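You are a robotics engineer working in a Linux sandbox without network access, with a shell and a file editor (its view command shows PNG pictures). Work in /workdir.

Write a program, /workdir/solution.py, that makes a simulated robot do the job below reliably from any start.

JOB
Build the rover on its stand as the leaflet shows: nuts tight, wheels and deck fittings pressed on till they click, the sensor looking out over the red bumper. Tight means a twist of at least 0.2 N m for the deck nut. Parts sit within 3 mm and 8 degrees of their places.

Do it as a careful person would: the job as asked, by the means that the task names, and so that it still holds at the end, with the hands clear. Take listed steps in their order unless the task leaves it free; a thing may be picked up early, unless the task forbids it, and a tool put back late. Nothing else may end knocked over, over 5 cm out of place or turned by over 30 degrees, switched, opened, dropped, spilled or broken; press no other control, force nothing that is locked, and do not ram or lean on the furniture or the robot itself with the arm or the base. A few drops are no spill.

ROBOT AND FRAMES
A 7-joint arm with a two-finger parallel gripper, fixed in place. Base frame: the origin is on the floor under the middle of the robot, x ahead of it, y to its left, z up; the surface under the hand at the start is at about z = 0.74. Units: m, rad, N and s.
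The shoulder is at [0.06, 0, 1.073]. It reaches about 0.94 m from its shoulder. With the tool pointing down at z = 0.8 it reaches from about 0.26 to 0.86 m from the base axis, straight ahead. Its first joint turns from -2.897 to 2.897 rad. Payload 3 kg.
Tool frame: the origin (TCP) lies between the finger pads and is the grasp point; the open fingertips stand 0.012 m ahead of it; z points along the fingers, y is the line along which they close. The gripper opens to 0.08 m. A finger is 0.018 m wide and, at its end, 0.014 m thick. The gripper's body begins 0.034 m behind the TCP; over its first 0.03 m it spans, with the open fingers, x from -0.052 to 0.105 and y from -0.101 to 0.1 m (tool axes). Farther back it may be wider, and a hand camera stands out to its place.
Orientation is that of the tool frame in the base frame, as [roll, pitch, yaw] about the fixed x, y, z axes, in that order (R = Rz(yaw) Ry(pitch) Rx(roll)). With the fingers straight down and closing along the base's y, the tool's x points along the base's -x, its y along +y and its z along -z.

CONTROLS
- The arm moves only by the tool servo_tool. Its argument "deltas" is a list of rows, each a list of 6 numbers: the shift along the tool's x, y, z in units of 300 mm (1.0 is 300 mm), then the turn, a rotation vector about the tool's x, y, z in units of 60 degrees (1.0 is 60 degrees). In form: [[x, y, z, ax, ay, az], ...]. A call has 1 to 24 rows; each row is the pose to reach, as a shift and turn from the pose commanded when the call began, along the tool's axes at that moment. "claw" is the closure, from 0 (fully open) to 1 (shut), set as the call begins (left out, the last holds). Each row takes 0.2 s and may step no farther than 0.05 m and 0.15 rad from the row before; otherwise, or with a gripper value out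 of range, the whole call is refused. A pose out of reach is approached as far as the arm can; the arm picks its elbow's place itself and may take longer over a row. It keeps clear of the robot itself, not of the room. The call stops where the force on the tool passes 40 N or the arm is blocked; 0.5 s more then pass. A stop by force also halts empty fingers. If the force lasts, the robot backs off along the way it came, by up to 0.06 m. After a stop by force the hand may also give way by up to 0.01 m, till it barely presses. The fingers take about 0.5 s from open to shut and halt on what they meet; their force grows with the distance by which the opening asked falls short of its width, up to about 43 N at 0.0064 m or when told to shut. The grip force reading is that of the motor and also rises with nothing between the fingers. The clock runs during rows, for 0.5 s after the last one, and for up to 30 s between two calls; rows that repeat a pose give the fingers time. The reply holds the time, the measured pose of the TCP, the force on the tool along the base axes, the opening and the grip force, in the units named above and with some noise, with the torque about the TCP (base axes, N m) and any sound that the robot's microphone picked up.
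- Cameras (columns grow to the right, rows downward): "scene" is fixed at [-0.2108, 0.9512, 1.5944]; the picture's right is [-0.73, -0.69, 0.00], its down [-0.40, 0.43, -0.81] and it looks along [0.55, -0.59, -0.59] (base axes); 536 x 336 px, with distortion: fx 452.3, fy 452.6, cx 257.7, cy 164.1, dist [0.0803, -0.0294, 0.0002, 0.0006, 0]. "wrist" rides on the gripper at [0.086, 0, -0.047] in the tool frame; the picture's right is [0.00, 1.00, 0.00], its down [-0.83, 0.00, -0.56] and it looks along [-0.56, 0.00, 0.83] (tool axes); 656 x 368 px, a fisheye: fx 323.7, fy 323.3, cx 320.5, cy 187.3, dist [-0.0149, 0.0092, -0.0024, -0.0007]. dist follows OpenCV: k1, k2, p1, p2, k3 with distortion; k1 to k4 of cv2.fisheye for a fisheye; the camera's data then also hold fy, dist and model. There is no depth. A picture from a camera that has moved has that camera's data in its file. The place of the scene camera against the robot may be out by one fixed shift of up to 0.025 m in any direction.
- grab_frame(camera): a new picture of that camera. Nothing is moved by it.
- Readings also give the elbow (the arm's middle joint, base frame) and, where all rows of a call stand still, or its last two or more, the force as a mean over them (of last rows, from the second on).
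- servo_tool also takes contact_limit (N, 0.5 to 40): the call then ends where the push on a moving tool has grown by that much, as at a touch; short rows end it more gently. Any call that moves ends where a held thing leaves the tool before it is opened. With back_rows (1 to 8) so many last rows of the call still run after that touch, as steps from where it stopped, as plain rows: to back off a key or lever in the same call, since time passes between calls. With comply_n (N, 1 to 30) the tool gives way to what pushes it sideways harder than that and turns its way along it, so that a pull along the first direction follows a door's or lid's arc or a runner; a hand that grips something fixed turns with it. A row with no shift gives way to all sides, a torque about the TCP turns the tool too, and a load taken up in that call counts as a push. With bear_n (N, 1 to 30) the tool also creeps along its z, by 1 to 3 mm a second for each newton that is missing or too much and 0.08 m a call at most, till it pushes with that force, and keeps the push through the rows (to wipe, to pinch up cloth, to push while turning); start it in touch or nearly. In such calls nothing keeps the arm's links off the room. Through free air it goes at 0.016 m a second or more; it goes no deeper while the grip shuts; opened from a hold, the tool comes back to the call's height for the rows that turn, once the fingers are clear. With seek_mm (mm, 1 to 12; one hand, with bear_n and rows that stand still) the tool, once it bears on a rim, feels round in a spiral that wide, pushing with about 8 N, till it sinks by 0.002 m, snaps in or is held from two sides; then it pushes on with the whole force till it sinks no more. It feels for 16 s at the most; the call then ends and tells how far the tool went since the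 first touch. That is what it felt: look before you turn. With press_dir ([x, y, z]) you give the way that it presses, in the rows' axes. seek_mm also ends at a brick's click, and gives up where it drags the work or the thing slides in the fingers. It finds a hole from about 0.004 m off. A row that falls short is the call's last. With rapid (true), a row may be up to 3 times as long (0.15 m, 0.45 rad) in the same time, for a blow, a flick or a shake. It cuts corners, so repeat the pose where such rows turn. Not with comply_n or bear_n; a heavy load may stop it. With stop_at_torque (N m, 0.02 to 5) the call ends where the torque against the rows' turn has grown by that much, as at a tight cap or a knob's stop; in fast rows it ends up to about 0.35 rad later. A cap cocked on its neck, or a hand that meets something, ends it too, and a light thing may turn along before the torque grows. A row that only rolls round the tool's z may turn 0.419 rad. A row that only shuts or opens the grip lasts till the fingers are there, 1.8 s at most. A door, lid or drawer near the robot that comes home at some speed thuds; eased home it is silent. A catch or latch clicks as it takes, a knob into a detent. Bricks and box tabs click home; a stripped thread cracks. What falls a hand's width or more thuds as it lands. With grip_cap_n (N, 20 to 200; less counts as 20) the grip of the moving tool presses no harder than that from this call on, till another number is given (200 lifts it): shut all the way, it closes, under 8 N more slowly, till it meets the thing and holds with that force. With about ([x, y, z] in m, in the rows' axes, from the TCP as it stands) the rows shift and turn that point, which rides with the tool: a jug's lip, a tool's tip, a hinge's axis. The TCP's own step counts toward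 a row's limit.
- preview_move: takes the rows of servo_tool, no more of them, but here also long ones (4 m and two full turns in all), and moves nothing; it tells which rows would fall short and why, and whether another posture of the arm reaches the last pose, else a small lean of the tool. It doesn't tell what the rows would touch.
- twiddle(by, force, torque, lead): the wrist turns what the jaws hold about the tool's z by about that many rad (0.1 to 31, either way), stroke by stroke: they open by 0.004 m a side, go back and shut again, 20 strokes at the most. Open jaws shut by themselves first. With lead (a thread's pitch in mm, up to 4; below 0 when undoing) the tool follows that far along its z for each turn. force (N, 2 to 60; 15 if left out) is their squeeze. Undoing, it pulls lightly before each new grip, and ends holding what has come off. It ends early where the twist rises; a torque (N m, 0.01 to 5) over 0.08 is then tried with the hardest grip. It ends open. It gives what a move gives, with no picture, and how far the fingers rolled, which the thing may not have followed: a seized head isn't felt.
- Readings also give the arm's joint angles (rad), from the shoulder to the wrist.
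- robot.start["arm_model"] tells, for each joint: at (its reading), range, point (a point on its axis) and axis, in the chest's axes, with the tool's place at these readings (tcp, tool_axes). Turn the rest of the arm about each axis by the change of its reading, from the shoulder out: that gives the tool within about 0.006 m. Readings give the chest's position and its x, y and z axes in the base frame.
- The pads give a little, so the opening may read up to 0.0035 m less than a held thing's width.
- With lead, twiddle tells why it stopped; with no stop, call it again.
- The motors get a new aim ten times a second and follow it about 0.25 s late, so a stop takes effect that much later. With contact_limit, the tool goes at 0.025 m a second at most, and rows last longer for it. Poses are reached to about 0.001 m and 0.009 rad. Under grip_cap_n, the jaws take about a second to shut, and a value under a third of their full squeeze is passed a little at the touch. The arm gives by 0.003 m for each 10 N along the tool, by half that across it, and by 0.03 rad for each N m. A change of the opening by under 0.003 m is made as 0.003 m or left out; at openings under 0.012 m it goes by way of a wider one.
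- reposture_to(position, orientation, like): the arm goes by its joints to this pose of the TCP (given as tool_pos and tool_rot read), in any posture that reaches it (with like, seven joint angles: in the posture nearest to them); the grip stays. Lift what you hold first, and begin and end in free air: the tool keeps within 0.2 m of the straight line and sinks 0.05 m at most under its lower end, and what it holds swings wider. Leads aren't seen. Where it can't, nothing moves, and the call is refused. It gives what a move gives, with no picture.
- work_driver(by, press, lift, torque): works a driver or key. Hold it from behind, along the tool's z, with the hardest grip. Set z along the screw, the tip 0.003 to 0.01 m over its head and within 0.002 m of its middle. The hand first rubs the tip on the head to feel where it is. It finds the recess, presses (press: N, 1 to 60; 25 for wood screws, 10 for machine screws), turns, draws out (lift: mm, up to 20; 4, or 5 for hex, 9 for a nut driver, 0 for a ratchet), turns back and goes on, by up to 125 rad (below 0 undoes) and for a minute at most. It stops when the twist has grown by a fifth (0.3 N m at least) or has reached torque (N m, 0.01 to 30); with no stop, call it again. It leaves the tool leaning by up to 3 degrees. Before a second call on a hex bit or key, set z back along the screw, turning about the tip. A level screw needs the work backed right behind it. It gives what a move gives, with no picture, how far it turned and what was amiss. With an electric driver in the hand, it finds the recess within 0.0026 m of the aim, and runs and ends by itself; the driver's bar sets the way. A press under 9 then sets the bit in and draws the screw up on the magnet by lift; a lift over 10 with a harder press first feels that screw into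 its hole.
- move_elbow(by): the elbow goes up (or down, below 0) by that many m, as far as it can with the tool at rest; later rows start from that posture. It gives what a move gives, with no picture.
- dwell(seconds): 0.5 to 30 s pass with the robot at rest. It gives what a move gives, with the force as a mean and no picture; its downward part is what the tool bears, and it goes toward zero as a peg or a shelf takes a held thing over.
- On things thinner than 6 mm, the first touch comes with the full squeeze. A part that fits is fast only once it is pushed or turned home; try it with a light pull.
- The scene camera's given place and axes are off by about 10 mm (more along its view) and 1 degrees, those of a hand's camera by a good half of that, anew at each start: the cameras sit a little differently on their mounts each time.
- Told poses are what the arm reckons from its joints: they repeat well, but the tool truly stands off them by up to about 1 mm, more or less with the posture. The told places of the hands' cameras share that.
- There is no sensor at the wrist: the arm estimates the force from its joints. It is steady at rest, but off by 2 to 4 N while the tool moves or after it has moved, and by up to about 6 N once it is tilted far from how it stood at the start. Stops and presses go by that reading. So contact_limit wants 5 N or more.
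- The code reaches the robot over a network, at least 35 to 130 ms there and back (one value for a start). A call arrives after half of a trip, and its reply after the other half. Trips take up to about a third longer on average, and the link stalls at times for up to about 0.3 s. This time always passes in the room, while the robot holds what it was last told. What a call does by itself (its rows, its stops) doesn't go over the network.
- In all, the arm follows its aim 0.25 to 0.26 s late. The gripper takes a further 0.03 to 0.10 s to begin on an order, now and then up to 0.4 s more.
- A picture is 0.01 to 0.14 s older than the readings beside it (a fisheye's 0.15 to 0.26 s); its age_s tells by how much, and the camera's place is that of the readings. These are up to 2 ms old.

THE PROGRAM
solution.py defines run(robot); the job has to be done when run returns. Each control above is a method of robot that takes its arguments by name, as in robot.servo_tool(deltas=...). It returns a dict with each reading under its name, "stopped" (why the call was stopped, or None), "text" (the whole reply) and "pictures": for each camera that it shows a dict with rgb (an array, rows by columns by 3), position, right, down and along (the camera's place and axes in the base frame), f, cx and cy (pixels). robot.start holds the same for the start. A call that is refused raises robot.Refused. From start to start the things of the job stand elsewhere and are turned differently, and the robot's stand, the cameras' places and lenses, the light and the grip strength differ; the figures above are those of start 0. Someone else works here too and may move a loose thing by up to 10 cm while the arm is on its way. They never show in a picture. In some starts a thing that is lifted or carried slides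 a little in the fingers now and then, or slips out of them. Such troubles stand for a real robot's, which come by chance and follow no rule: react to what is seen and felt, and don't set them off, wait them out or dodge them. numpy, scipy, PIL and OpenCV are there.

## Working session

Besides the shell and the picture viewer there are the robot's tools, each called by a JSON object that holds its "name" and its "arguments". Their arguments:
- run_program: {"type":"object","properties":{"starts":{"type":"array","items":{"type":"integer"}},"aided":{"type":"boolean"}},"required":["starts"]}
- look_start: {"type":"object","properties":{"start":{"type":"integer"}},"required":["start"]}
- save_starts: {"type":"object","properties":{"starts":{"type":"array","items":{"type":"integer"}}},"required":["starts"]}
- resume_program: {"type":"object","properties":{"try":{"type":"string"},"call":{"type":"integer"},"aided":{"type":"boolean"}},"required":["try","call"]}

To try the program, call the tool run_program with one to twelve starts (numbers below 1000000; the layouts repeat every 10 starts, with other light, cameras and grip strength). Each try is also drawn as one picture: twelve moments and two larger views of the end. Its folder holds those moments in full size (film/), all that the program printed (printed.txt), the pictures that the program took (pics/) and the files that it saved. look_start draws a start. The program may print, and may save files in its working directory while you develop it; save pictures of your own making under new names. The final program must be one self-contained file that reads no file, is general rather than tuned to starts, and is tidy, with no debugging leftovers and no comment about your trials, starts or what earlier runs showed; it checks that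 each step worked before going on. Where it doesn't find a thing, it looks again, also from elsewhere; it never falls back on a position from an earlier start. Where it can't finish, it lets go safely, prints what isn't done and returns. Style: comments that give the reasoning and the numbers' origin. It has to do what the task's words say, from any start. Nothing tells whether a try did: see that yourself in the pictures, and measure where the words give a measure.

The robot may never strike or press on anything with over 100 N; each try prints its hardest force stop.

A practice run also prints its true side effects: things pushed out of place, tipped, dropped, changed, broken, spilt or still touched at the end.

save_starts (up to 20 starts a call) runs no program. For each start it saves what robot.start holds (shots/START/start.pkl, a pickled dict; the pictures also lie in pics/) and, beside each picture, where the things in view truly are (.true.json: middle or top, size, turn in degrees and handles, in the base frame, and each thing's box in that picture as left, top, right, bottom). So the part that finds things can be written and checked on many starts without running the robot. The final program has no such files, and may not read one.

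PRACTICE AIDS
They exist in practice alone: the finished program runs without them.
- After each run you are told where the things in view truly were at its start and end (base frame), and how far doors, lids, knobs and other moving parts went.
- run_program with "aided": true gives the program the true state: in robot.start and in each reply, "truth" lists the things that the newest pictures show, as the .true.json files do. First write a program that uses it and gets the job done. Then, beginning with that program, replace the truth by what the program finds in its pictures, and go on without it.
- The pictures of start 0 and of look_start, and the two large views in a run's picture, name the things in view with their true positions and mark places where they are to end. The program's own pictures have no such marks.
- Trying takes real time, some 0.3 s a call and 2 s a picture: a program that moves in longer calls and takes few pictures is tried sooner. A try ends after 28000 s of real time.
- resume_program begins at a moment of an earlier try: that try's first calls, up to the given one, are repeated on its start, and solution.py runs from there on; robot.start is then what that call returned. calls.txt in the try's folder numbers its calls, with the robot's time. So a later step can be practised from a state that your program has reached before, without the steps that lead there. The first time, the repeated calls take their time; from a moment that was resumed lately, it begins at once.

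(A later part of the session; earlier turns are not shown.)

{"name": "run_program", "arguments": {"starts": [2040,2151,2262,2373,2484,2595,2606,2717,2828,2939], "aided": false}}

```text
start 2040: the program ran to its end; ended at 1279 s after 419 calls; force stops 0; side effects: none; picture: runs/021_start2040/film.png
truly, at the start (base frame, m): power pack middle [0.572, 0.292, 0.749], turned -106.0 degrees; drive motor middle [0.453, 0.334, 0.751], turned 4.0 degrees; drive motor middle [0.331, 0.385, 0.751], turned 172.0 degrees; drive motor middle [0.312, 0.313, 0.751], turned 19.0 degrees; drive motor middle [0.537, 0.397, 0.751], turned 173.0 degrees; rover deck middle [0.481, -0.001, 0.75], turned -89.0 degrees; spacer middle [0.448, 0.245, 0.751], turned -12.0 degrees; spacer middle [0.448, 0.537, 0.751], turned -49.0 degrees; rover wheel middle [0.524, 0.487, 0.773], turned 30.0 degrees; rover wheel middle [0.434, -0.176, 0.773], turned 8.0 degrees; rover wheel middle [0.61, 0.537, 0.773], turned 30.0 degrees; rover wheel middle [0.533, -0.163, 0.773], turned 8.0 degrees; deck nut middle [0.549, -0.097, 0.747], turned -8.0 degrees; beacon light middle [0.29, 0.238, 0.748], turned 14.0 degrees; deck nut middle [0.451, -0.256, 0.747], turned -37.0 degrees; beacon light middle [0.456, -0.106, 0.748], turned -161.0 degrees
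truly, at the end (base frame, m): drive motor middle [0.494, 0.227, 0.805], turned -180.0 degrees; drive motor middle [0.417, 0.227, 0.805], turned 0.0 degrees; rover deck middle [0.444, 0.179, 0.826], turned -90.0 degrees; rover wheel middle [0.398, 0.245, 0.805], turned 4.0 degrees; rover wheel middle [0.513, 0.114, 0.805], turned 5.0 degrees; rover wheel middle [0.513, 0.245, 0.805], turned 5.0 degrees; rover wheel middle [0.398, 0.114, 0.805], turned 5.0 degrees; deck nut middle [0.508, 0.18, 0.827], turned -97.0 degrees; beacon light middle [0.361, 0.141, 0.832], turned 107.0 degrees; deck nut middle [0.404, 0.179, 0.827], turned -55.0 degrees; beacon light middle [0.361, 0.217, 0.832], turned 100.0 degrees; control unit middle [0.456, 0.179, 0.831], turned 90.0 degrees; distance sensor middle [0.36, 0.179, 0.843], turned -90.0 degrees; rover chassis middle [0.456, 0.179, 0.812], turned -90.0 degrees; leaflet middle [0.769, 0.113, 0.873], turned -93.0 degrees; wheel cradle middle [0.482, -0.17, 0.745], turned -82.0 degrees
The rover is built.

start 2151: the program ran to its end; ended at 1340 s after 466 calls; force stops 0; side effects: none; picture: runs/021_start2151/film.png
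truly, at the start (base frame, m): power pack middle [0.582, 0.344, 0.749], turned -161.0 degrees; drive motor middle [0.557, 0.225, 0.751], turned 40.0 degrees; drive motor middle [0.314, 0.163, 0.751], turned -130.0 degrees; drive motor middle [0.439, 0.157, 0.751], turned 31.0 degrees; drive motor middle [0.473, 0.314, 0.751], turned -135.0 degrees; rover deck middle [0.795, -0.036, 0.75], turned -49.0 degrees; spacer middle [0.625, 0.254, 0.751], turned -176.0 degrees; spacer middle [0.497, 0.44, 0.751], turned 172.0 degrees; rover wheel middle [0.317, 0.282, 0.773], turned 60.0 degrees; rover wheel middle [0.834, -0.151, 0.773], turned 50.0 degrees; rover wheel middle [0.366, 0.368, 0.773], turned 60.0 degrees; rover wheel middle [0.898, -0.075, 0.773], turned 50.0 degrees; deck nut middle [0.723, 0.088, 0.747], turned -68.0 degrees; beacon light middle [0.575, -0.076, 0.748], turned 98.0 degrees; deck nut middle [0.647, 0.014, 0.747], turned 143.0 degrees; beacon light middle [0.556, -0.023, 0.748], turned -130.0 degrees
truly, at the end (base frame, m): drive motor middle [0.68, 0.089, 0.805], turned -136.0 degrees; drive motor middle [0.624, 0.034, 0.805], turned 45.0 degrees; rover deck middle [0.61, 0.087, 0.826], turned -46.0 degrees; rover wheel middle [0.531, 0.103, 0.805], turned 49.0 degrees; rover wheel middle [0.706, 0.089, 0.805], turned -150.0 degrees; rover wheel middle [0.615, 0.184, 0.805], turned 49.0 degrees; rover wheel middle [0.623, 0.008, 0.805], turned 49.0 degrees; deck nut middle [0.656, 0.132, 0.827], turned -123.0 degrees; beacon light middle [0.523, 0.058, 0.832], turned -24.0 degrees; deck nut middle [0.582, 0.06, 0.827], turned 72.0 degrees; beacon light middle [0.576, 0.003, 0.832], turned -136.0 degrees; control unit middle [0.618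, 0.096, 0.831], turned -47.0 degrees; distance sensor middle [0.549, 0.029, 0.843], turned -47.0 degrees; rover chassis middle [0.619, 0.096, 0.812], turned -46.0 degrees; leaflet middle [0.902, 0.236, 0.873], turned -42.0 degrees; wheel cradle middle [0.868, -0.11, 0.745], turned -40.0 degrees
Trying again, because the control unit did not come along.
Trying again, because the part slipped out.
Trying again, because the beacon is not where it was.
The rover is built.

start 2262: the program ran to its end; ended at 1281 s after 417 calls; force stops 0; side effects: none; picture: runs/021_start2262/film.png
truly, at the start (base frame, m): power pack middle [0.13, 0.767, 0.749], turned -38.0 degrees; drive motor middle [0.263, 0.573, 0.751], turned 67.0 degrees; drive motor middle [0.142, 0.53, 0.751], turned -139.0 degrees; drive motor middle [0.231, 0.338, 0.751], turned 8.0 degrees; drive motor middle [0.191, 0.452, 0.751], turned -120.0 degrees; rover deck middle [0.455, 0.351, 0.75], turned -51.0 degrees; spacer middle [0.352, 0.61, 0.751], turned 51.0 degrees; spacer middle [0.058, 0.515, 0.751], turned 60.0 degrees; rover wheel middle [-0.009, 0.636, 0.773], turned 32.0 degrees; rover wheel middle [0.501, 0.211, 0.773], turned 19.0 degrees; rover wheel middle [0.076, 0.688, 0.773], turned 32.0 degrees; rover wheel middle [0.596, 0.244, 0.773], turned 19.0 degrees; deck nut middle [0.743, 0.354, 0.747], turned -77.0 degrees; beacon light middle [0.447, 0.49, 0.748], turned 56.0 degrees; deck nut middle [0.322, 0.169, 0.747], turned -85.0 degrees; beacon light middle [0.477, 0.115, 0.748], turned -139.0 degrees
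truly, at the end (base frame, m): rover deck middle [0.328, 0.44, 0.826], turned -46.0 degrees; rover wheel middle [0.331, 0.536, 0.805], turned 49.0 degrees; rover wheel middle [0.341, 0.361, 0.805], turned 49.0 degrees; rover wheel middle [0.248, 0.456, 0.805], turned 49.0 degrees; rover wheel middle [0.423, 0.442, 0.805], turned 49.0 degrees; deck nut middle [0.373, 0.485, 0.827], turned -76.0 degrees; beacon light middle [0.242, 0.41, 0.832], turned -116.0 degrees; deck nut middle [0.299, 0.412, 0.827], turned -68.0 degrees; beacon light middle [0.295, 0.355, 0.832], turned 96.0 degrees; control unit middle [0.337, 0.449, 0.831], turned -46.0 degrees; distance sensor middle [0.268, 0.382, 0.843], turned -46.0 degrees; rover chassis middle [0.336, 0.449, 0.812], turned -46.0 degrees; leaflet middle [0.559, 0.654, 0.873], turned -31.0 degrees; wheel cradle middle [0.552, 0.228, 0.745], turned -71.0 degrees
Trying again, because the motor is not squarely in the fingers.
Trying again, because the beacon is not where it was.
Trying again, because the beacon is not where it was.
The rover is built.

start 2373: the program ran to its end; ended at 1164 s after 414 calls; force stops 0; side effects: none; picture: runs/021_start2373/film.png
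truly, at the start (base frame, m): power pack middle [0.401, 0.656, 0.749], turned 73.0 degrees; drive motor middle [0.305, 0.609, 0.751], turned 45.0 degrees; drive motor middle [0.218, 0.603, 0.751], turned -149.0 degrees; drive motor middle [0.33, 0.545, 0.751], turned 42.0 degrees; drive motor middle [0.276, 0.699, 0.751], turned -154.0 degrees; rover deck middle [0.473, 0.332, 0.75], turned -139.0 degrees; spacer middle [0.467, 0.744, 0.751], turned 75.0 degrees; spacer middle [0.488, 0.608, 0.751], turned 13.0 degrees; rover wheel middle [0.119, 0.714, 0.773], turned 69.0 degrees; rover wheel middle [0.657, 0.264, 0.773], turned 52.0 degrees; rover wheel middle [0.154, 0.808, 0.773], turned 69.0 degrees; rover wheel middle [0.718, 0.343, 0.773], turned 52.0 degrees; deck nut middle [0.67, 0.476, 0.747], turned -112.0 degrees; beacon light middle [0.214, 0.529, 0.748], turned -124.0 degrees; deck nut middle [0.261, 0.482, 0.747], turned -157.0 degrees; beacon light middle [0.55, 0.219, 0.748], turned 172.0 degrees
truly, at the end (base frame, m): drive motor middle [0.469, 0.514, 0.805], turned -134.0 degrees; drive motor middle [0.414, 0.458, 0.805], turned 46.0 degrees; rover deck middle [0.399, 0.511, 0.826], turned -44.0 degrees; rover wheel middle [0.319, 0.524, 0.805], turned 50.0 degrees; rover wheel middle [0.414, 0.432, 0.805], turned 51.0 degrees; rover wheel middle [0.399, 0.607, 0.805], turned 48.0 degrees; rover wheel middle [0.494, 0.515, 0.805], turned 51.0 degrees; deck nut middle [0.443, 0.557, 0.827], turned -113.0 degrees; beacon light middle [0.314, 0.478, 0.832], turned 102.0 degrees; deck nut middle [0.371, 0.482, 0.827], turned 163.0 degrees; beacon light middle [0.368, 0.425, 0.832], turned 62.0 degrees; control unit middle [0.407, 0.519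, 0.831], turned -44.0 degrees; distance sensor middle [0.34, 0.45, 0.843], turned -44.0 degrees; rover chassis middle [0.407, 0.519, 0.812], turned -44.0 degrees; leaflet middle [0.643, 0.767, 0.873], turned -45.0 degrees
Trying again, because the motor is not squarely in the fingers.
The rover is built.

start 2484: the program ran to its end; ended at 1224 s after 426 calls; force stops 0; side effects: none; picture: runs/021_start2484/film.png
truly, at the start (base frame, m): power pack middle [0.277, 0.768, 0.749], turned -45.0 degrees; drive motor middle [0.365, 0.562, 0.751], turned 66.0 degrees; drive motor middle [0.172, 0.579, 0.751], turned -160.0 degrees; drive motor middle [0.283, 0.382, 0.751], turned 20.0 degrees; drive motor middle [0.257, 0.525, 0.751], turned -110.0 degrees; rover deck middle [0.546, 0.367, 0.75], turned -44.0 degrees; spacer middle [0.307, 0.457, 0.751], turned -35.0 degrees; spacer middle [0.244, 0.628, 0.751], turned -83.0 degrees; rover wheel middle [0.036, 0.666, 0.773], turned 18.0 degrees; rover wheel middle [0.649, 0.274, 0.773], turned 40.0 degrees; rover wheel middle [0.131, 0.697, 0.773], turned 18.0 degrees; rover wheel middle [0.726, 0.339, 0.773], turned 40.0 degrees; deck nut middle [0.216, 0.417, 0.747], turned -79.0 degrees; beacon light middle [0.525, 0.11, 0.748], turned -18.0 degrees; deck nut middle [0.483, 0.169, 0.747], turned -129.0 degrees; beacon light middle [0.581, 0.105, 0.748], turned -115.0 degrees
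truly, at the end (base frame, m): drive motor middle [0.345, 0.454, 0.805], turned 45.0 degrees; rover deck middle [0.398, 0.44, 0.826], turned -44.0 degrees; rover wheel middle [0.401, 0.535, 0.805], turned 50.0 degrees; rover wheel middle [0.413, 0.36, 0.805], turned 50.0 degrees; rover wheel middle [0.319, 0.453, 0.805], turned 50.0 degrees; rover wheel middle [0.494, 0.443, 0.805], turned 50.0 degrees; deck nut middle [0.37, 0.411, 0.827], turned -153.0 degrees; beacon light middle [0.313, 0.407, 0.832], turned 109.0 degrees; deck nut middle [0.443, 0.485, 0.827], turned -102.0 degrees; beacon light middle [0.368, 0.354, 0.832], turned 147.0 degrees; control unit middle [0.407, 0.448, 0.831], turned 136.0 degrees; distance sensor middle [0.34, 0.379, 0.843], turned -46.0 degrees; rover chassis middle [0.407, 0.448, 0.812], turned -45.0 degrees; leaflet middle [0.558, 0.735, 0.873], turned -53.0 degrees; wheel cradle middle [0.689, 0.307, 0.745], turned -50.0 degrees
Trying again, because the spacer did not come along.
Trying again, because the nut is not squarely in the fingers.
The rover is built.

start 2595: the program ran to its end; ended at 1238 s after 434 calls; force stops 0; side effects: none; picture: runs/021_start2595/film.png
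truly, at the start (base frame, m): power pack middle [0.096, 0.677, 0.749], turned -34.0 degrees; drive motor middle [0.231, 0.622, 0.751], turned 37.0 degrees; drive motor middle [0.047, 0.612, 0.751], turned -134.0 degrees; drive motor middle [0.2, 0.521, 0.751], turned 46.0 degrees; drive motor middle [0.248, 0.751, 0.751], turned -160.0 degrees; rover deck middle [0.461, 0.4, 0.75], turned -53.0 degrees; spacer middle [0.156, 0.787, 0.751], turned 47.0 degrees; spacer middle [0.272, 0.546, 0.751], turned 69.0 degrees; rover wheel middle [0.016, 0.733, 0.773], turned 63.0 degrees; rover wheel middle [0.546, 0.287, 0.773], turned 16.0 degrees; rover wheel middle [0.061, 0.822, 0.773], turned 63.0 degrees; rover wheel middle [0.642, 0.315, 0.773], turned 16.0 degrees; deck nut middle [0.58, 0.52, 0.747], turned -23.0 degrees; beacon light middle [0.466, 0.131, 0.748], turned -61.0 degrees; deck nut middle [0.651, 0.209, 0.747], turned 18.0 degrees; beacon light middle [0.386, 0.632, 0.748], turned -171.0 degrees
truly, at the end (base frame, m): drive motor middle [0.344, 0.458, 0.805], turned 46.0 degrees; rover deck middle [0.328, 0.51, 0.826], turned -44.0 degrees; rover wheel middle [0.249, 0.523, 0.805], turned 51.0 degrees; rover wheel middle [0.343, 0.432, 0.805], turned 51.0 degrees; rover wheel middle [0.329, 0.607, 0.805], turned 48.0 degrees; rover wheel middle [0.424, 0.516, 0.805], turned 51.0 degrees; deck nut middle [0.372, 0.557, 0.827], turned 0.0 degrees; beacon light middle [0.244, 0.477, 0.832], turned 154.0 degrees; deck nut middle [0.3, 0.482, 0.827], turned 23.0 degrees; beacon light middle [0.298, 0.424, 0.832], turned 89.0 degrees; control unit middle [0.337, 0.519, 0.831], turned 136.0 degrees; distance sensor middle [0.27, 0.45, 0.843], turned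 -44.0 degrees; rover chassis middle [0.336, 0.519, 0.812], turned -44.0 degrees; leaflet middle [0.57, 0.722, 0.873], turned -46.0 degrees; wheel cradle middle [0.599, 0.303, 0.745], turned -74.0 degrees
Trying again, because the beacon is not where it was.
The rover is built.

start 2606: the program ran to its end; ended at 1085 s after 378 calls; force stops 0; side effects: none; picture: runs/021_start2606/film.png
truly, at the start (base frame, m): power pack middle [0.002, 0.695, 0.749], turned 105.0 degrees; drive motor middle [0.385, 0.57, 0.751], turned 34.0 degrees; drive motor middle [0.121, 0.495, 0.751], turned -136.0 degrees; drive motor middle [0.214, 0.497, 0.751], turned 61.0 degrees; drive motor middle [0.298, 0.464, 0.751], turned -100.0 degrees; rover deck middle [0.482, 0.368, 0.75], turned -46.0 degrees; spacer middle [0.268, 0.391, 0.751], turned -168.0 degrees; spacer middle [0.227, 0.85, 0.751], turned 121.0 degrees; rover wheel middle [0.106, 0.607, 0.773], turned 57.0 degrees; rover wheel middle [0.567, 0.204, 0.773], turned 42.0 degrees; rover wheel middle [0.16, 0.691, 0.773], turned 57.0 degrees; rover wheel middle [0.641, 0.271, 0.773], turned 42.0 degrees; deck nut middle [0.344, 0.283, 0.747], turned 127.0 degrees; beacon light middle [0.463, 0.588, 0.748], turned -44.0 degrees; deck nut middle [0.416, 0.238, 0.747], turned -170.0 degrees; beacon light middle [0.514, 0.083, 0.748], turned 3.0 degrees
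truly, at the end (base frame, m): rover deck middle [0.398, 0.439, 0.826], turned -45.0 degrees; rover wheel middle [0.4, 0.536, 0.805], turned 50.0 degrees; rover wheel middle [0.413, 0.361, 0.805], turned 50.0 degrees; rover wheel middle [0.319, 0.453, 0.805], turned 50.0 degrees; rover wheel middle [0.495, 0.443, 0.805], turned 50.0 degrees; deck nut middle [0.37, 0.411, 0.827], turned 79.0 degrees; beacon light middle [0.313, 0.408, 0.832], turned -99.0 degrees; deck nut middle [0.443, 0.485, 0.827], turned -179.0 degrees; beacon light middle [0.367, 0.354, 0.832], turned 93.0 degrees; control unit middle [0.407, 0.448, 0.831], turned 135.0 degrees; distance sensor middle [0.339, 0.38, 0.843], turned -45.0 degrees; rover chassis middle [0.407, 0.448, 0.812], turned -45.0 degrees; leaflet middle [0.543, 0.733, 0.873], turned -39.0 degrees; wheel cradle middle [0.607, 0.24, 0.745], turned -48.0 degrees; wheel cradle middle [0.135, 0.651, 0.745], turned -33.0 degrees
The rover is built.

start 2717: the program ran to its end; ended at 1245 s after 426 calls; force stops 0; side effects: none; picture: runs/021_start2717/film.png
truly, at the start (base frame, m): power pack middle [0.427, 0.706, 0.749], turned -118.0 degrees; drive motor middle [0.377, 0.629, 0.751], turned 31.0 degrees; drive motor middle [0.219, 0.686, 0.751], turned -139.0 degrees; drive motor middle [0.3, 0.557, 0.751], turned 40.0 degrees; drive motor middle [0.327, 0.726, 0.751], turned -124.0 degrees; rover deck middle [0.594, 0.443, 0.75], turned -52.0 degrees; spacer middle [0.114, 0.769, 0.751], turned 41.0 degrees; spacer middle [0.21, 0.561, 0.751], turned -122.0 degrees; rover wheel middle [0.259, 0.768, 0.773], turned 50.0 degrees; rover wheel middle [0.655, 0.233, 0.773], turned 62.0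 degrees; rover wheel middle [0.323, 0.845, 0.773], turned 50.0 degrees; rover wheel middle [0.702, 0.321, 0.773], turned 62.0 degrees; deck nut middle [0.697, 0.12, 0.747], turned -17.0 degrees; beacon light middle [0.893, 0.284, 0.748], turned 25.0 degrees; deck nut middle [0.362, 0.455, 0.747], turned 65.0 degrees; beacon light middle [0.465, 0.335, 0.748], turned 70.0 degrees
truly, at the end (base frame, m): rover deck middle [0.469, 0.511, 0.826], turned -44.0 degrees; rover wheel middle [0.471, 0.607, 0.805], turned 48.0 degrees; rover wheel middle [0.485, 0.432, 0.805], turned 51.0 degrees; rover wheel middle [0.39, 0.523, 0.805], turned 47.0 degrees; rover wheel middle [0.565, 0.516, 0.805], turned 51.0 degrees; deck nut middle [0.442, 0.482, 0.827], turned -17.0 degrees; beacon light middle [0.439, 0.424, 0.832], turned 73.0 degrees; deck nut middle [0.514, 0.557, 0.827], turned 17.0 degrees; beacon light middle [0.384, 0.477, 0.832], turned 122.0 degrees; control unit middle [0.477, 0.519, 0.831], turned 136.0 degrees; distance sensor middle [0.411, 0.45, 0.843], turned -45.0 degrees; rover chassis middle [0.478, 0.519, 0.812], turned -44.0 degrees; leaflet middle [0.618, 0.808, 0.873], turned -37.0 degrees; wheel cradle middle [0.678, 0.276, 0.745], turned -28.0 degrees; wheel cradle middle [0.29, 0.805, 0.745], turned -40.0 degrees
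Trying again, because the beacon is not where it was.
The rover is built.

start 2828: the program ran to its end; ended at 1114 s after 381 calls; force stops 0; side effects: none; picture: runs/021_start2828/film.png
truly, at the start (base frame, m): power pack middle [0.441, 0.665, 0.749], turned 124.0 degrees; drive motor middle [0.375, 0.698, 0.751], turned 54.0 degrees; drive motor middle [0.193, 0.602, 0.751], turned -170.0 degrees; drive motor middle [0.28, 0.527, 0.751], turned 55.0 degrees; drive motor middle [0.268, 0.696, 0.751], turned -168.0 degrees; rover deck middle [0.489, 0.43, 0.75], turned -56.0 degrees; spacer middle [0.468, 0.621, 0.751], turned -112.0 degrees; spacer middle [0.106, 0.611, 0.751], turned -47.0 degrees; rover wheel middle [0.048, 0.7, 0.773], turned 26.0 degrees; rover wheel middle [0.569, 0.264, 0.773], turned 77.0 degrees; rover wheel middle [0.138, 0.744, 0.773], turned 26.0 degrees; rover wheel middle [0.592, 0.361, 0.773], turned 77.0 degrees; deck nut middle [0.746, 0.304, 0.747], turned 37.0 degrees; beacon light middle [0.479, 0.242, 0.748], turned 170.0 degrees; deck nut middle [0.54, 0.13, 0.747], turned -53.0 degrees; beacon light middle [0.638, 0.226, 0.748], turned 122.0 degrees
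truly, at the end (base frame, m): drive motor middle [0.469, 0.513, 0.805], turned -135.0 degrees; rover deck middle [0.398, 0.511, 0.826], turned -45.0 degrees; rover wheel middle [0.32, 0.524, 0.805], turned 50.0 degrees; rover wheel middle [0.413, 0.432, 0.805], turned 50.0 degrees; rover wheel middle [0.401, 0.607, 0.805], turned 51.0 degrees; rover wheel middle [0.495, 0.514, 0.805], turned 50.0 degrees; deck nut middle [0.444, 0.556, 0.827], turned 42.0 degrees; beacon light middle [0.367, 0.425, 0.832], turned 101.0 degrees; deck nut middle [0.37, 0.482, 0.827], turned -29.0 degrees; beacon light middle [0.313, 0.479, 0.832], turned -34.0 degrees; control unit middle [0.407, 0.52, 0.831], turned 136.0 degrees; distance sensor middle [0.339, 0.451, 0.843], turned -44.0 degrees; rover chassis middle [0.407, 0.519, 0.812], turned -45.0 degrees; leaflet middle [0.665, 0.722, 0.873], turned -52.0 degrees; wheel cradle middle [0.582, 0.317, 0.745], turned -13.0 degrees
Trying again, because the sensor is not where it was.
The rover is built.

start 2939: the program ran to its end; ended at 1171 s after 414 calls; force stops 0; side effects: none; picture: runs/021_start2939/film.png
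truly, at the start (base frame, m): power pack middle [0.519, 0.601, 0.749], turned -147.0 degrees; drive motor middle [0.393, 0.535, 0.751], turned 38.0 degrees; drive motor middle [0.24, 0.58, 0.751], turned -123.0 degrees; drive motor middle [0.291, 0.53, 0.751], turned 26.0 degrees; drive motor middle [0.34, 0.659, 0.751], turned -151.0 degrees; rover deck middle [0.666, 0.36, 0.75], turned 44.0 degrees; spacer middle [0.378, 0.385, 0.751], turned 111.0 degrees; spacer middle [0.244, 0.476, 0.751], turned 176.0 degrees; rover wheel middle [0.268, 0.691, 0.773], turned 58.0 degrees; rover wheel middle [0.592, 0.127, 0.773], turned 60.0 degrees; rover wheel middle [0.321, 0.776, 0.773], turned 58.0 degrees; rover wheel middle [0.642, 0.214, 0.773], turned 60.0 degrees; deck nut middle [0.676, 0.1, 0.747], turned 123.0 degrees; beacon light middle [0.752, 0.242, 0.748], turned 171.0 degrees; deck nut middle [0.614, 0.55, 0.747], turned 143.0 degrees; beacon light middle [0.781, 0.205, 0.748], turned -38.0 degrees
truly, at the end (base frame, m): drive motor middle [0.416, 0.455, 0.805], turned 46.0 degrees; rover deck middle [0.47, 0.441, 0.826], turned -44.0 degrees; rover wheel middle [0.472, 0.536, 0.805], turned 50.0 degrees; rover wheel middle [0.485, 0.361, 0.805], turned 51.0 degrees; rover wheel middle [0.39, 0.453, 0.805], turned 47.0 degrees; rover wheel middle [0.565, 0.445, 0.805], turned 50.0 degrees; deck nut middle [0.442, 0.412, 0.827], turned 76.0 degrees; beacon light middle [0.385, 0.407, 0.832], turned -15.0 degrees; deck nut middle [0.514, 0.486, 0.827], turned -3.0 degrees; beacon light middle [0.44, 0.354, 0.832], turned -26.0 degrees; control unit middle [0.478, 0.449, 0.831], turned 136.0 degrees; distance sensor middle [0.412, 0.38, 0.843],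 turned -44.0 degrees; rover chassis middle [0.478, 0.449, 0.812], turned -44.0 degrees; leaflet middle [0.713, 0.683, 0.873], turned -47.0 degrees; wheel cradle middle [0.619, 0.173, 0.745], turned -30.0 degrees; wheel cradle middle [0.295, 0.735, 0.745], turned -32.0 degrees
Trying again, because the sensor is not where it was.
The rover is built.
```

```bash
cd /workdir; cp solution.py v/final_021.py; ls runs/021_start2040 runs/021_start2040/film; ls runs/021_start2040/pics | wc -l; head -5 runs/021_start2040/calls.txt; cat runs/021_start2151/printed.txt
```

```text
runs/021_start2040:
calls.txt
film
film.png
pics
printed.txt
solution.py

runs/021_start2040/film:
00_0s.png
01_25s.png
02_83s.png
03_108s.png
04_156s.png
05_200s.png
06_279s.png
07_359s.png
08_667s.png
09_893s.png
10_1162s.png
11_1279s.png
164
1 1.6 s servo_tool
2 2.4 s grab_frame
3 4.2 s servo_tool
4 5.0 s grab_frame
5 6.7 s servo_tool
Trying again, because the control unit did not come along.
Trying again, because the part slipped out.
Trying again, because the beacon is not where it was.
The rover is built.
```

View /workdir/runs/021_start2151/film.png

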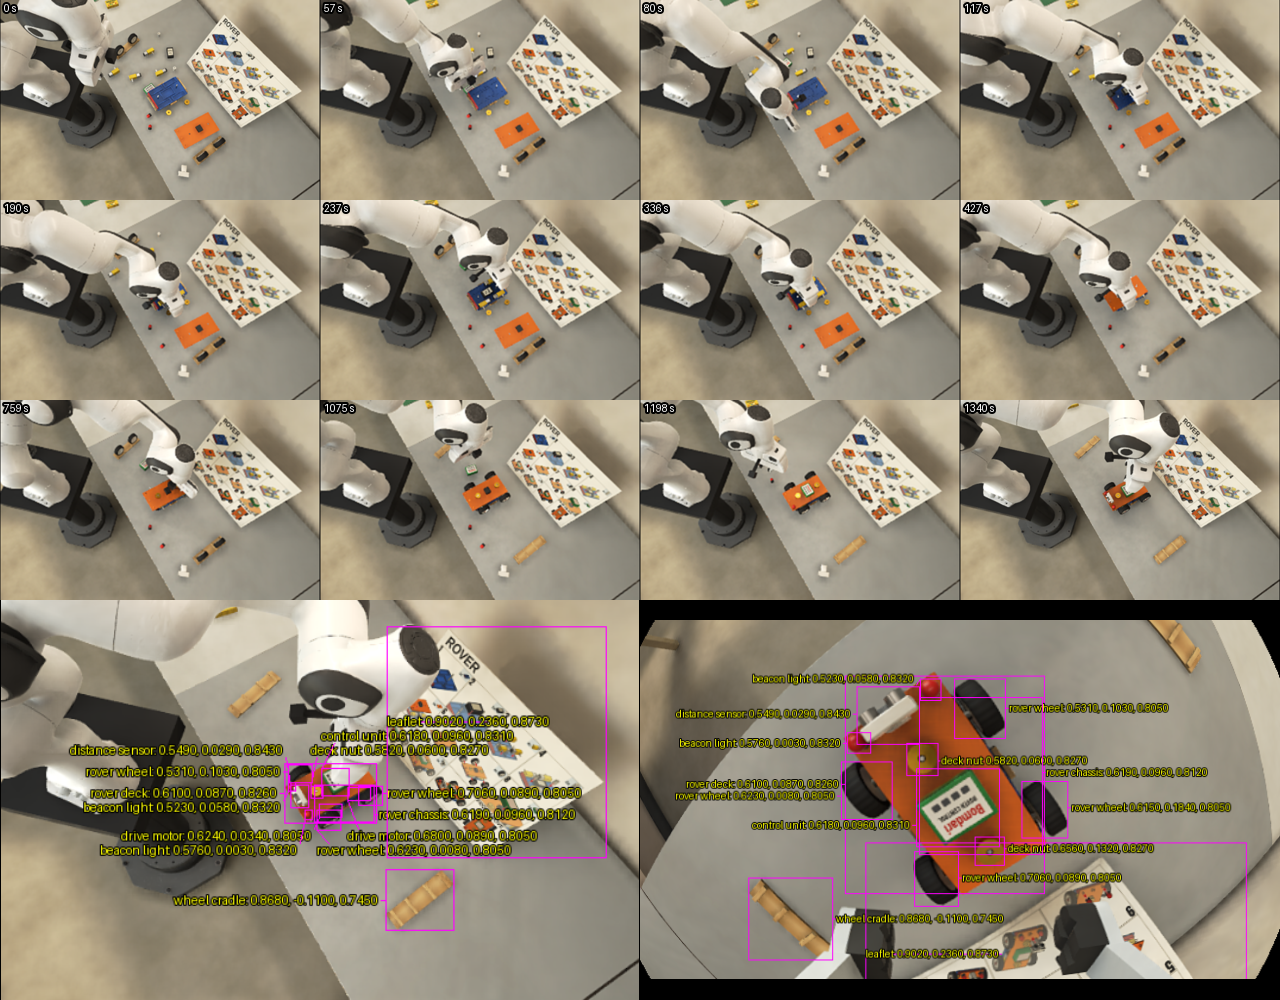

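```bash
cd /workdir; cat > dev/ends.py <<'EOF'
import sys,glob,cv2,numpy as np
ims=[]
for d in sorted(glob.glob(f'runs/{sys.argv[1]}_start*')):
    f=sorted(glob.glob(d+'/pics/*wrist.png'))[-1]; im=cv2.imread(f)[30:340,165:475]
    im=cv2.resize(im,(400,400),interpolation=cv2.INTER_CUBIC); cv2.putText(im,d.split('start')[1],(5,20),0,0.7,(0,0,255),2); ims.append(im)
while len(ims)%4: ims.append(0*ims[0])
cv2.imwrite('v/a.png',np.vstack([np.hstack(ims[i:i+4]) for i in range(0,len(ims),4)]))
EOF
python3 dev/ends.py 021
cat > v/ends021.txt <<'EOF'
2040 deck 0.444 0.179 0.826 -90|wheel 0.398 0.245 0.805|wheel 0.513 0.114 0.805|wheel 0.513 0.245 0.805|wheel 0.398 0.114 0.805|nut 0.508 0.18 0.827|beacon 0.361 0.141 0.832|nut 0.404 0.179 0.827|beacon 0.361 0.217 0.832|control 0.456 0.179 0.831 90|sensor 0.36 0.179 0.843 -90|chassis 0.456 0.179 0.812 -90
2151 deck 0.61 0.087 0.826 -46|wheel 0.531 0.103 0.805|wheel 0.706 0.089 0.805|wheel 0.615 0.184 0.805|wheel 0.623 0.008 0.805|nut 0.656 0.132 0.827|beacon 0.523 0.058 0.832|nut 0.582 0.06 0.827|beacon 0.576 0.003 0.832|control 0.618 0.096 0.831 -47|sensor 0.549 0.029 0.843 -47|chassis 0.619 0.096 0.812 -46
2262 deck 0.328 0.44 0.826 -46|wheel 0.331 0.536 0.805|wheel 0.341 0.361 0.805|wheel 0.248 0.456 0.805|wheel 0.423 0.442 0.805|nut 0.373 0.485 0.827|beacon 0.242 0.41 0.832|nut 0.299 0.412 0.827|beacon 0.295 0.355 0.832|control 0.337 0.449 0.831 -46|sensor 0.268 0.382 0.843 -46|chassis 0.336 0.449 0.812 -46
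2373 deck 0.399 0.511 0.826 -44|wheel 0.319 0.524 0.805|wheel 0.414 0.432 0.805|wheel 0.399 0.607 0.805|wheel 0.494 0.515 0.805|nut 0.443 0.557 0.827|beacon 0.314 0.478 0.832|nut 0.371 0.482 0.827|beacon 0.368 0.425 0.832|control 0.407 0.519 0.831 -44|sensor 0.34 0.45 0.843 -44|chassis 0.407 0.519 0.812 -44
2484 deck 0.398 0.44 0.826 -44|wheel 0.401 0.535 0.805|wheel 0.413 0.36 0.805|wheel 0.319 0.453 0.805|wheel 0.494 0.443 0.805|nut 0.37 0.411 0.827|beacon 0.313 0.407 0.832|nut 0.443 0.485 0.827|beacon 0.368 0.354 0.832|control 0.407 0.448 0.831 136|sensor 0.34 0.379 0.843 -46|chassis 0.407 0.448 0.812 -45
2595 deck 0.328 0.51 0.826 -44|wheel 0.249 0.523 0.805|wheel 0.343 0.432 0.805|wheel 0.329 0.607 0.805|wheel 0.424 0.516 0.805|nut 0.372 0.557 0.827|beacon 0.244 0.477 0.832|nut 0.3 0.482 0.827|beacon 0.298 0.424 0.832|control 0.337 0.519 0.831 136|sensor 0.27 0.45 0.843 -44|chassis 0.336 0.519 0.812 -44
2606 deck 0.398 0.439 0.826 -45|wheel 0.4 0.536 0.805|wheel 0.413 0.361 0.805|wheel 0.319 0.453 0.805|wheel 0.495 0.443 0.805|nut 0.37 0.411 0.827|beacon 0.313 0.408 0.832|nut 0.443 0.485 0.827|beacon 0.367 0.354 0.832|control 0.407 0.448 0.831 135|sensor 0.339 0.38 0.843 -45|chassis 0.407 0.448 0.812 -45
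2717 deck 0.469 0.511 0.826 -44|wheel 0.471 0.607 0.805|wheel 0.485 0.432 0.805|wheel 0.39 0.523 0.805|wheel 0.565 0.516 0.805|nut 0.442 0.482 0.827|beacon 0.439 0.424 0.832|nut 0.514 0.557 0.827|beacon 0.384 0.477 0.832|control 0.477 0.519 0.831 136|sensor 0.411 0.45 0.843 -45|chassis 0.478 0.519 0.812 -44
2828 deck 0.398 0.511 0.826 -45|wheel 0.32 0.524 0.805|wheel 0.413 0.432 0.805|wheel 0.401 0.607 0.805|wheel 0.495 0.514 0.805|nut 0.444 0.556 0.827|beacon 0.367 0.425 0.832|nut 0.37 0.482 0.827|beacon 0.313 0.479 0.832|control 0.407 0.52 0.831 136|sensor 0.339 0.451 0.843 -44|chassis 0.407 0.519 0.812 -45
2939 deck 0.47 0.441 0.826 -44|wheel 0.472 0.536 0.805|wheel 0.485 0.361 0.805|wheel 0.39 0.453 0.805|wheel 0.565 0.445 0.805|nut 0.442 0.412 0.827|beacon 0.385 0.407 0.832|nut 0.514 0.486 0.827|beacon 0.44 0.354 0.832|control 0.478 0.449 0.831 136|sensor 0.412 0.38 0.843 -44|chassis 0.478 0.449 0.812 -44
EOF
cat > dev/meas.py <<'EOF'
import sys,numpy as np
S=dict(deck=[(12,0)],wheel=[(58.5*a,65.4*b) for a in(1,-1) for b in(1,-1)],nut=[(52,0),(-52,0)],beacon=[(95,38),(95,-38)],control=[(0,0)],sensor=[(96.3,0)])
for l in open(sys.argv[1]):
    n,rest=l.split(' ',1); R=[(r.split()[0],np.array(r.split()[1:],float)) for r in rest.split('|')]
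    c=dict(R)['chassis']; a=np.radians(c[3]-90); M=np.array([[np.cos(a),np.sin(a)],[-np.sin(a),np.cos(a)]])
    e={}
    for k,v in R:
        if k in S: e[k]=max(e.get(k,0),min(np.linalg.norm(M@(v[:2]-c[:2])*1000-s) for s in S[k]))
    print(n,{k:round(float(v),1) for k,v in e.items()},'yaw', [(k,float((v[3]-c[3]+90)%180-90 if k=='control' else v[3]-c[3])) for k,v in R if len(v)>3 and k!='chassis'])
EOF
python3 dev/meas.py v/ends021.txt
```

```text
2040 {'deck': 0.0, 'wheel': 1.6, 'nut': 1.0, 'beacon': 0.0, 'control': 0.0, 'sensor': 0.3} yaw [('deck', 0.0), ('control', 0.0), ('sensor', 0.0)]
2151 {'deck': 0.8, 'wheel': 0.8, 'nut': 0.4, 'beacon': 1.4, 'control': 1.0, 'sensor': 0.7} yaw [('deck', 0.0), ('control', -1.0), ('sensor', -1.0)]
2262 {'deck': 0.9, 'wheel': 1.8, 'nut': 1.0, 'beacon': 1.2, 'control': 1.0, 'sensor': 1.3} yaw [('deck', 0.0), ('control', 0.0), ('sensor', 0.0)]
2373 {'deck': 0.7, 'wheel': 1.7, 'nut': 0.6, 'beacon': 1.0, 'control': 0.0, 'sensor': 0.3} yaw [('deck', 0.0), ('control', 0.0), ('sensor', 0.0)]
2484 {'deck': 0.7, 'wheel': 1.3, 'nut': 0.8, 'beacon': 1.3, 'control': 0.0, 'sensor': 1.4} yaw [('deck', 1.0), ('control', 1.0), ('sensor', -1.0)]
2595 {'deck': 0.5, 'wheel': 0.9, 'nut': 0.6, 'beacon': 1.3, 'control': 1.0, 'sensor': 0.9} yaw [('deck', 0.0), ('control', 0.0), ('sensor', 0.0)]
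2606 {'deck': 0.7, 'wheel': 2.2, 'nut': 0.8, 'beacon': 0.3, 'control': 0.0, 'sensor': 0.1} yaw [('deck', 0.0), ('control', 0.0), ('sensor', 0.0)]
2717 {'deck': 0.9, 'wheel': 0.8, 'nut': 0.6, 'beacon': 0.7, 'control': 1.0, 'sensor': 0.3} yaw [('deck', 0.0), ('control', 0.0), ('sensor', -1.0)]
2828 {'deck': 0.7, 'wheel': 1.3, 'nut': 0.3, 'beacon': 0.3, 'control': 1.0, 'sensor': 0.1} yaw [('deck', 0.0), ('control', 1.0), ('sensor', 1.0)]
2939 {'deck': 0.7, 'wheel': 0.9, 'nut': 0.4, 'beacon': 0.7, 'control': 0.0, 'sensor': 0.9} yaw [('deck', 0.0), ('control', 0.0), ('sensor', 0.0)]
```

View /workdir/v/a.png

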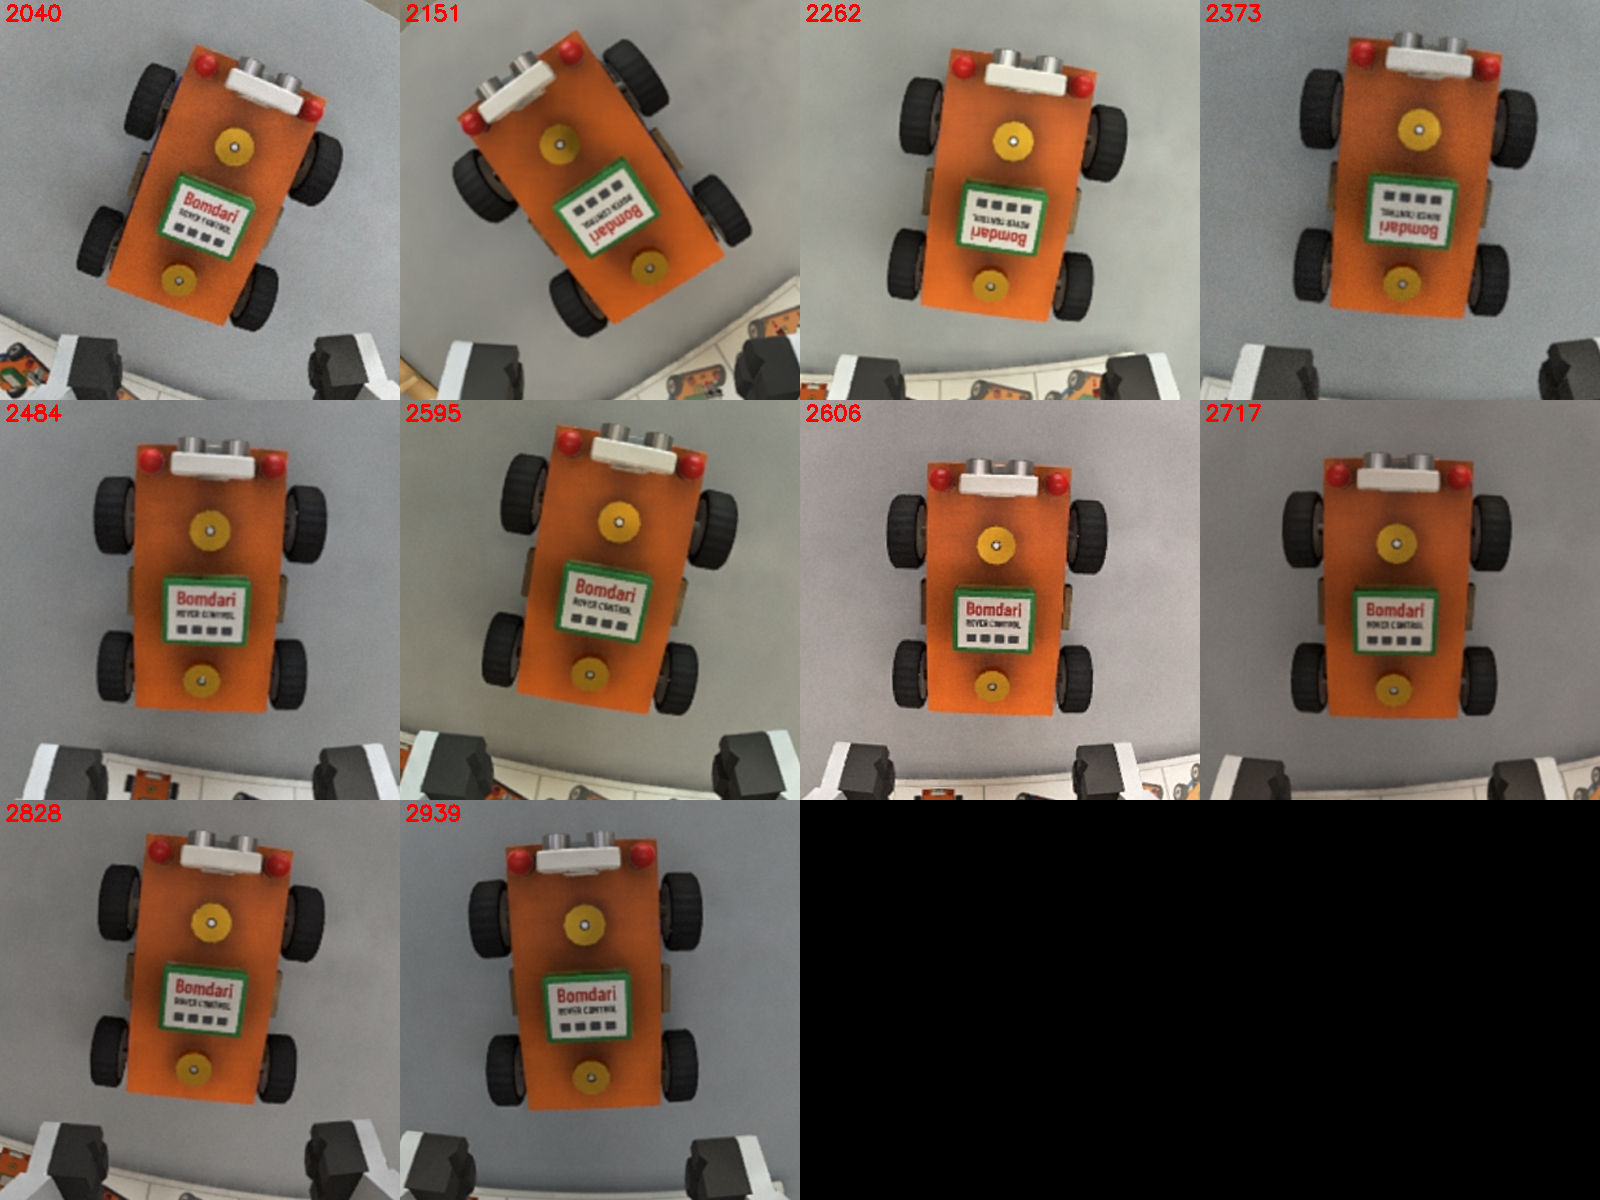

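```bash
cd /workdir; ls -la v | head -60; ls pics | head -20
```

```text
total 35312
drwxr-xr-x  2 agent agent    4096 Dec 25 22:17 .
drwxr-xr-x 14 agent agent    4096 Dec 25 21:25 ..
-rw-r--r--  1 agent agent 2057897 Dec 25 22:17 a.png
-rw-r--r--  1 agent agent 2491634 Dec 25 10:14 b.png
-rw-r--r--  1 agent agent  409941 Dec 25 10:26 beaht.png
-rw-r--r--  1 agent agent 1193518 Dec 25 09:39 c.png
-rw-r--r--  1 agent agent 1695200 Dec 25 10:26 ctltl.png
-rw-r--r--  1 agent agent    6822 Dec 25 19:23 d0.txt
-rw-r--r--  1 agent agent    2947 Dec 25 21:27 d1.txt
-rw-r--r--  1 agent agent    2718 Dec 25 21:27 d2.txt
-rw-r--r--  1 agent agent  459725 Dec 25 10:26 decut.png
-rw-r--r--  1 agent agent   15649 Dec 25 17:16 draft.py
-rw-r--r--  1 agent agent 1251332 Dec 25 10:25 drior.png
-rw-r--r--  1 agent agent    1495 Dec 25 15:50 dry1.log
-rw-r--r--  1 agent agent     206 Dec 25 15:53 dry2.log
-rw-r--r--  1 agent agent    4316 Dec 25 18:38 dry3.log
-rw-r--r--  1 agent agent    1627 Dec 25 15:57 dry7.log
-rw-r--r--  1 agent agent    3079 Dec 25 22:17 ends021.txt
-rw-r--r--  1 agent agent    8587 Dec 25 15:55 fail7.pkl
-rw-r--r--  1 agent agent  111424 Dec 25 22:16 final_021.py
-rw-r--r--  1 agent agent 3010461 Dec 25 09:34 m0.png
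-rw-r--r--  1 agent agent 3192836 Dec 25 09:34 m1.png
-rw-r--r--  1 agent agent    7735 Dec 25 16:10 mc1.pkl
-rw-r--r--  1 agent agent       0 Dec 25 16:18 mc2.log
-rw-r--r--  1 agent agent  525258 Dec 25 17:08 mc2.pkl
-rw-r--r--  1 agent agent    8248 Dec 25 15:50 noway.pkl
-rw-r--r--  1 agent agent 1837601 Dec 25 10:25 powck.png
-rw-r--r--  1 agent agent 2832148 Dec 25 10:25 rovck.png
-rw-r--r--  1 agent agent 1225554 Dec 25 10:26 rovel.png
-rw-r--r--  1 agent agent 1303867 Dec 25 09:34 s0_scene.png
-rw-r--r--  1 agent agent 1434051 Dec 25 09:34 s0_wrist.png
-rw-r--r--  1 agent agent 1143549 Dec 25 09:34 s1_scene.png
-rw-r--r--  1 agent agent 1369575 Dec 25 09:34 s1_wrist.png
-rw-r--r--  1 agent agent 1430970 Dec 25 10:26 senor.png
-rw-r--r--  1 agent agent   26610 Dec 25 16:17 sim1.log
-rw-r--r--  1 agent agent   10541 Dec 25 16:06 sim3.log
-rw-r--r--  1 agent agent   21046 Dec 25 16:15 sim8.log
-rw-r--r--  1 agent agent    8395 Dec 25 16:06 simfail3.pkl
-rw-r--r--  1 agent agent  353590 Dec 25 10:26 spaer.png
-rw-r--r--  1 agent agent    8077 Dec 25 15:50 tmp.pkl
-rw-r--r--  1 agent agent 3323346 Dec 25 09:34 w0.png
-rw-r--r--  1 agent agent 3260141 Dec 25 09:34 w1.png
```

View /workdir/v/b.png

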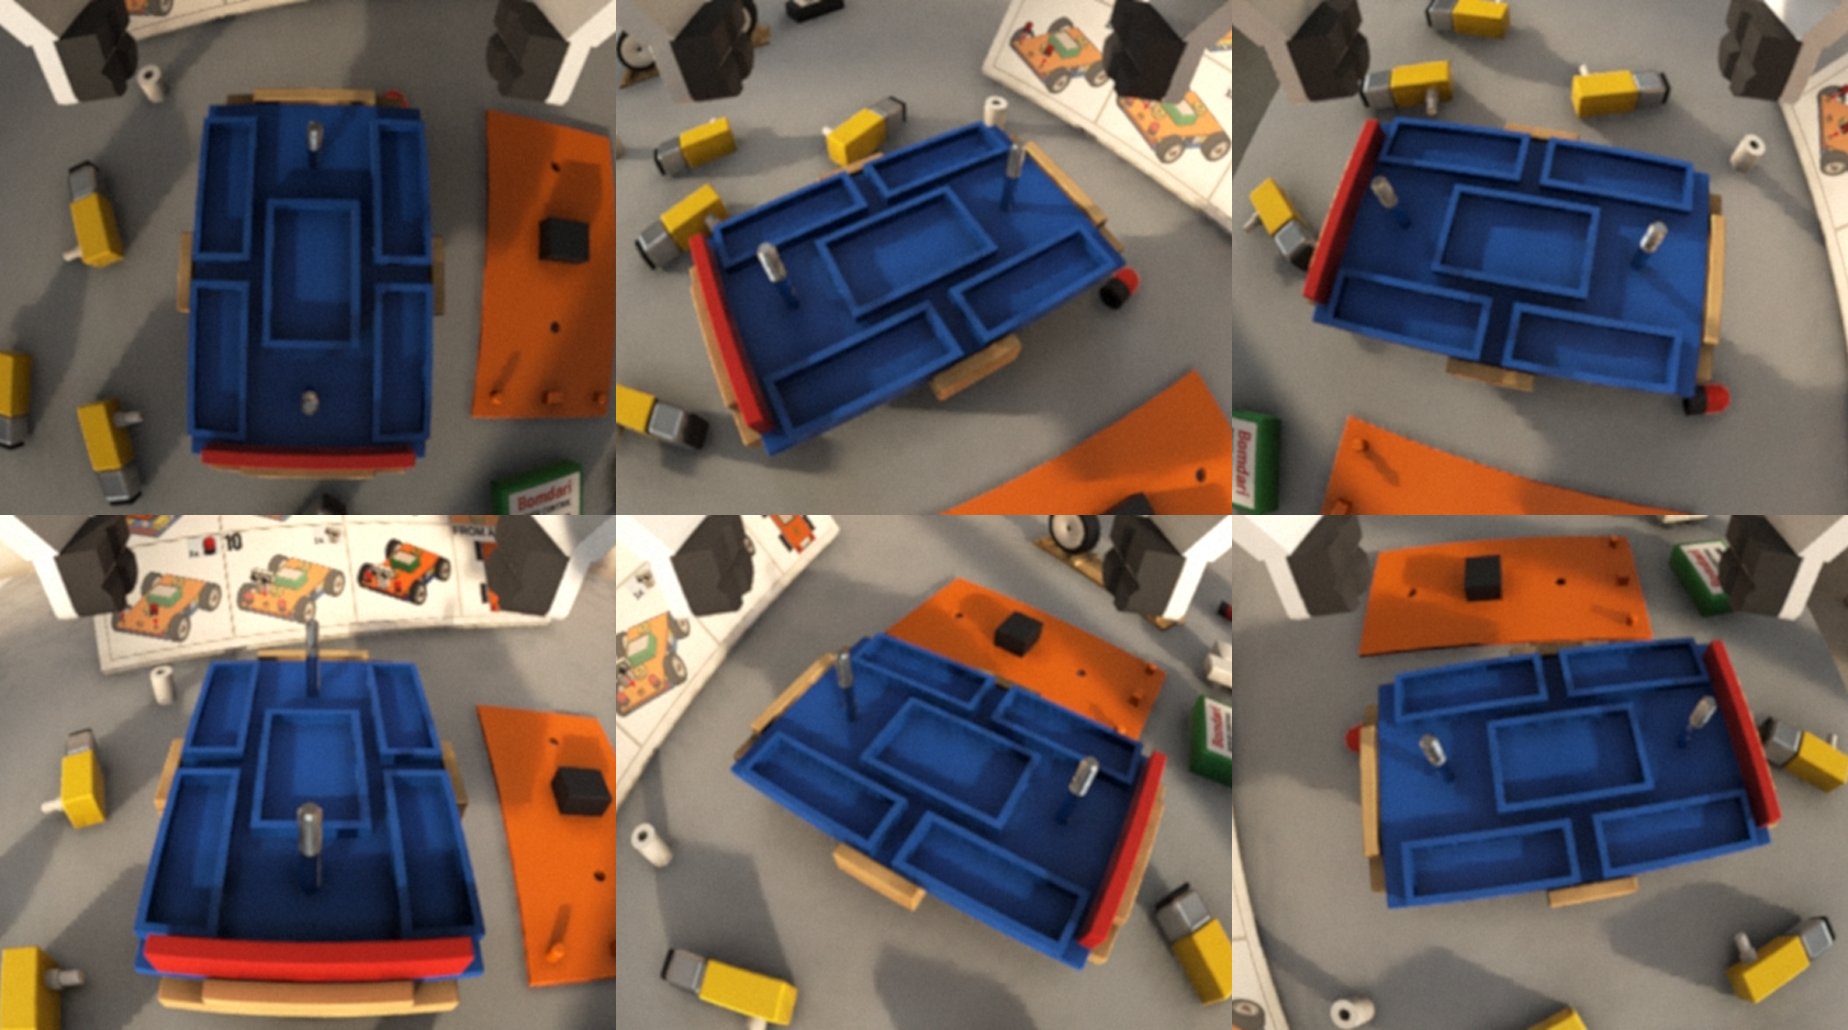

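```bash
cd /workdir; ls runs; for d in runs/001* runs/002* runs/003*; do echo $d; ls $d | head -12 | tr '\n' ' '; ls $d/pics | wc -l; done
```

```text
002_start1
003_start0
005_start0
006_start0
007_start0
007_start1
007_start12
007_start23
007_start29
007_start38
007_start4
007_start5
007_start6
007_start7
008_start5
009_start0
009_start1
009_start2
009_start3
009_start4
010_start0
011_start0
012_start0
013_start0
014_start0
015_start100
015_start103
015_start105
015_start107
015_start109
016_start111
016_start112
016_start114
016_start116
016_start118
017_start120
017_start123
017_start125
017_start127
017_start129
018_start123
019_start123
020_start114
021_start2040
021_start2151
021_start2262
021_start2373
021_start2484
021_start2595
021_start2606
021_start2717
021_start2828
021_start2939
runs/001*
0
runs/002_start1
pics 4
runs/003_start0
calls.txt film film.png log.pkl pics printed.txt solution.py 70ls: cannot access 'runs/001*': No such file or directory
ls: cannot access 'runs/001*/pics': No such file or directory
```

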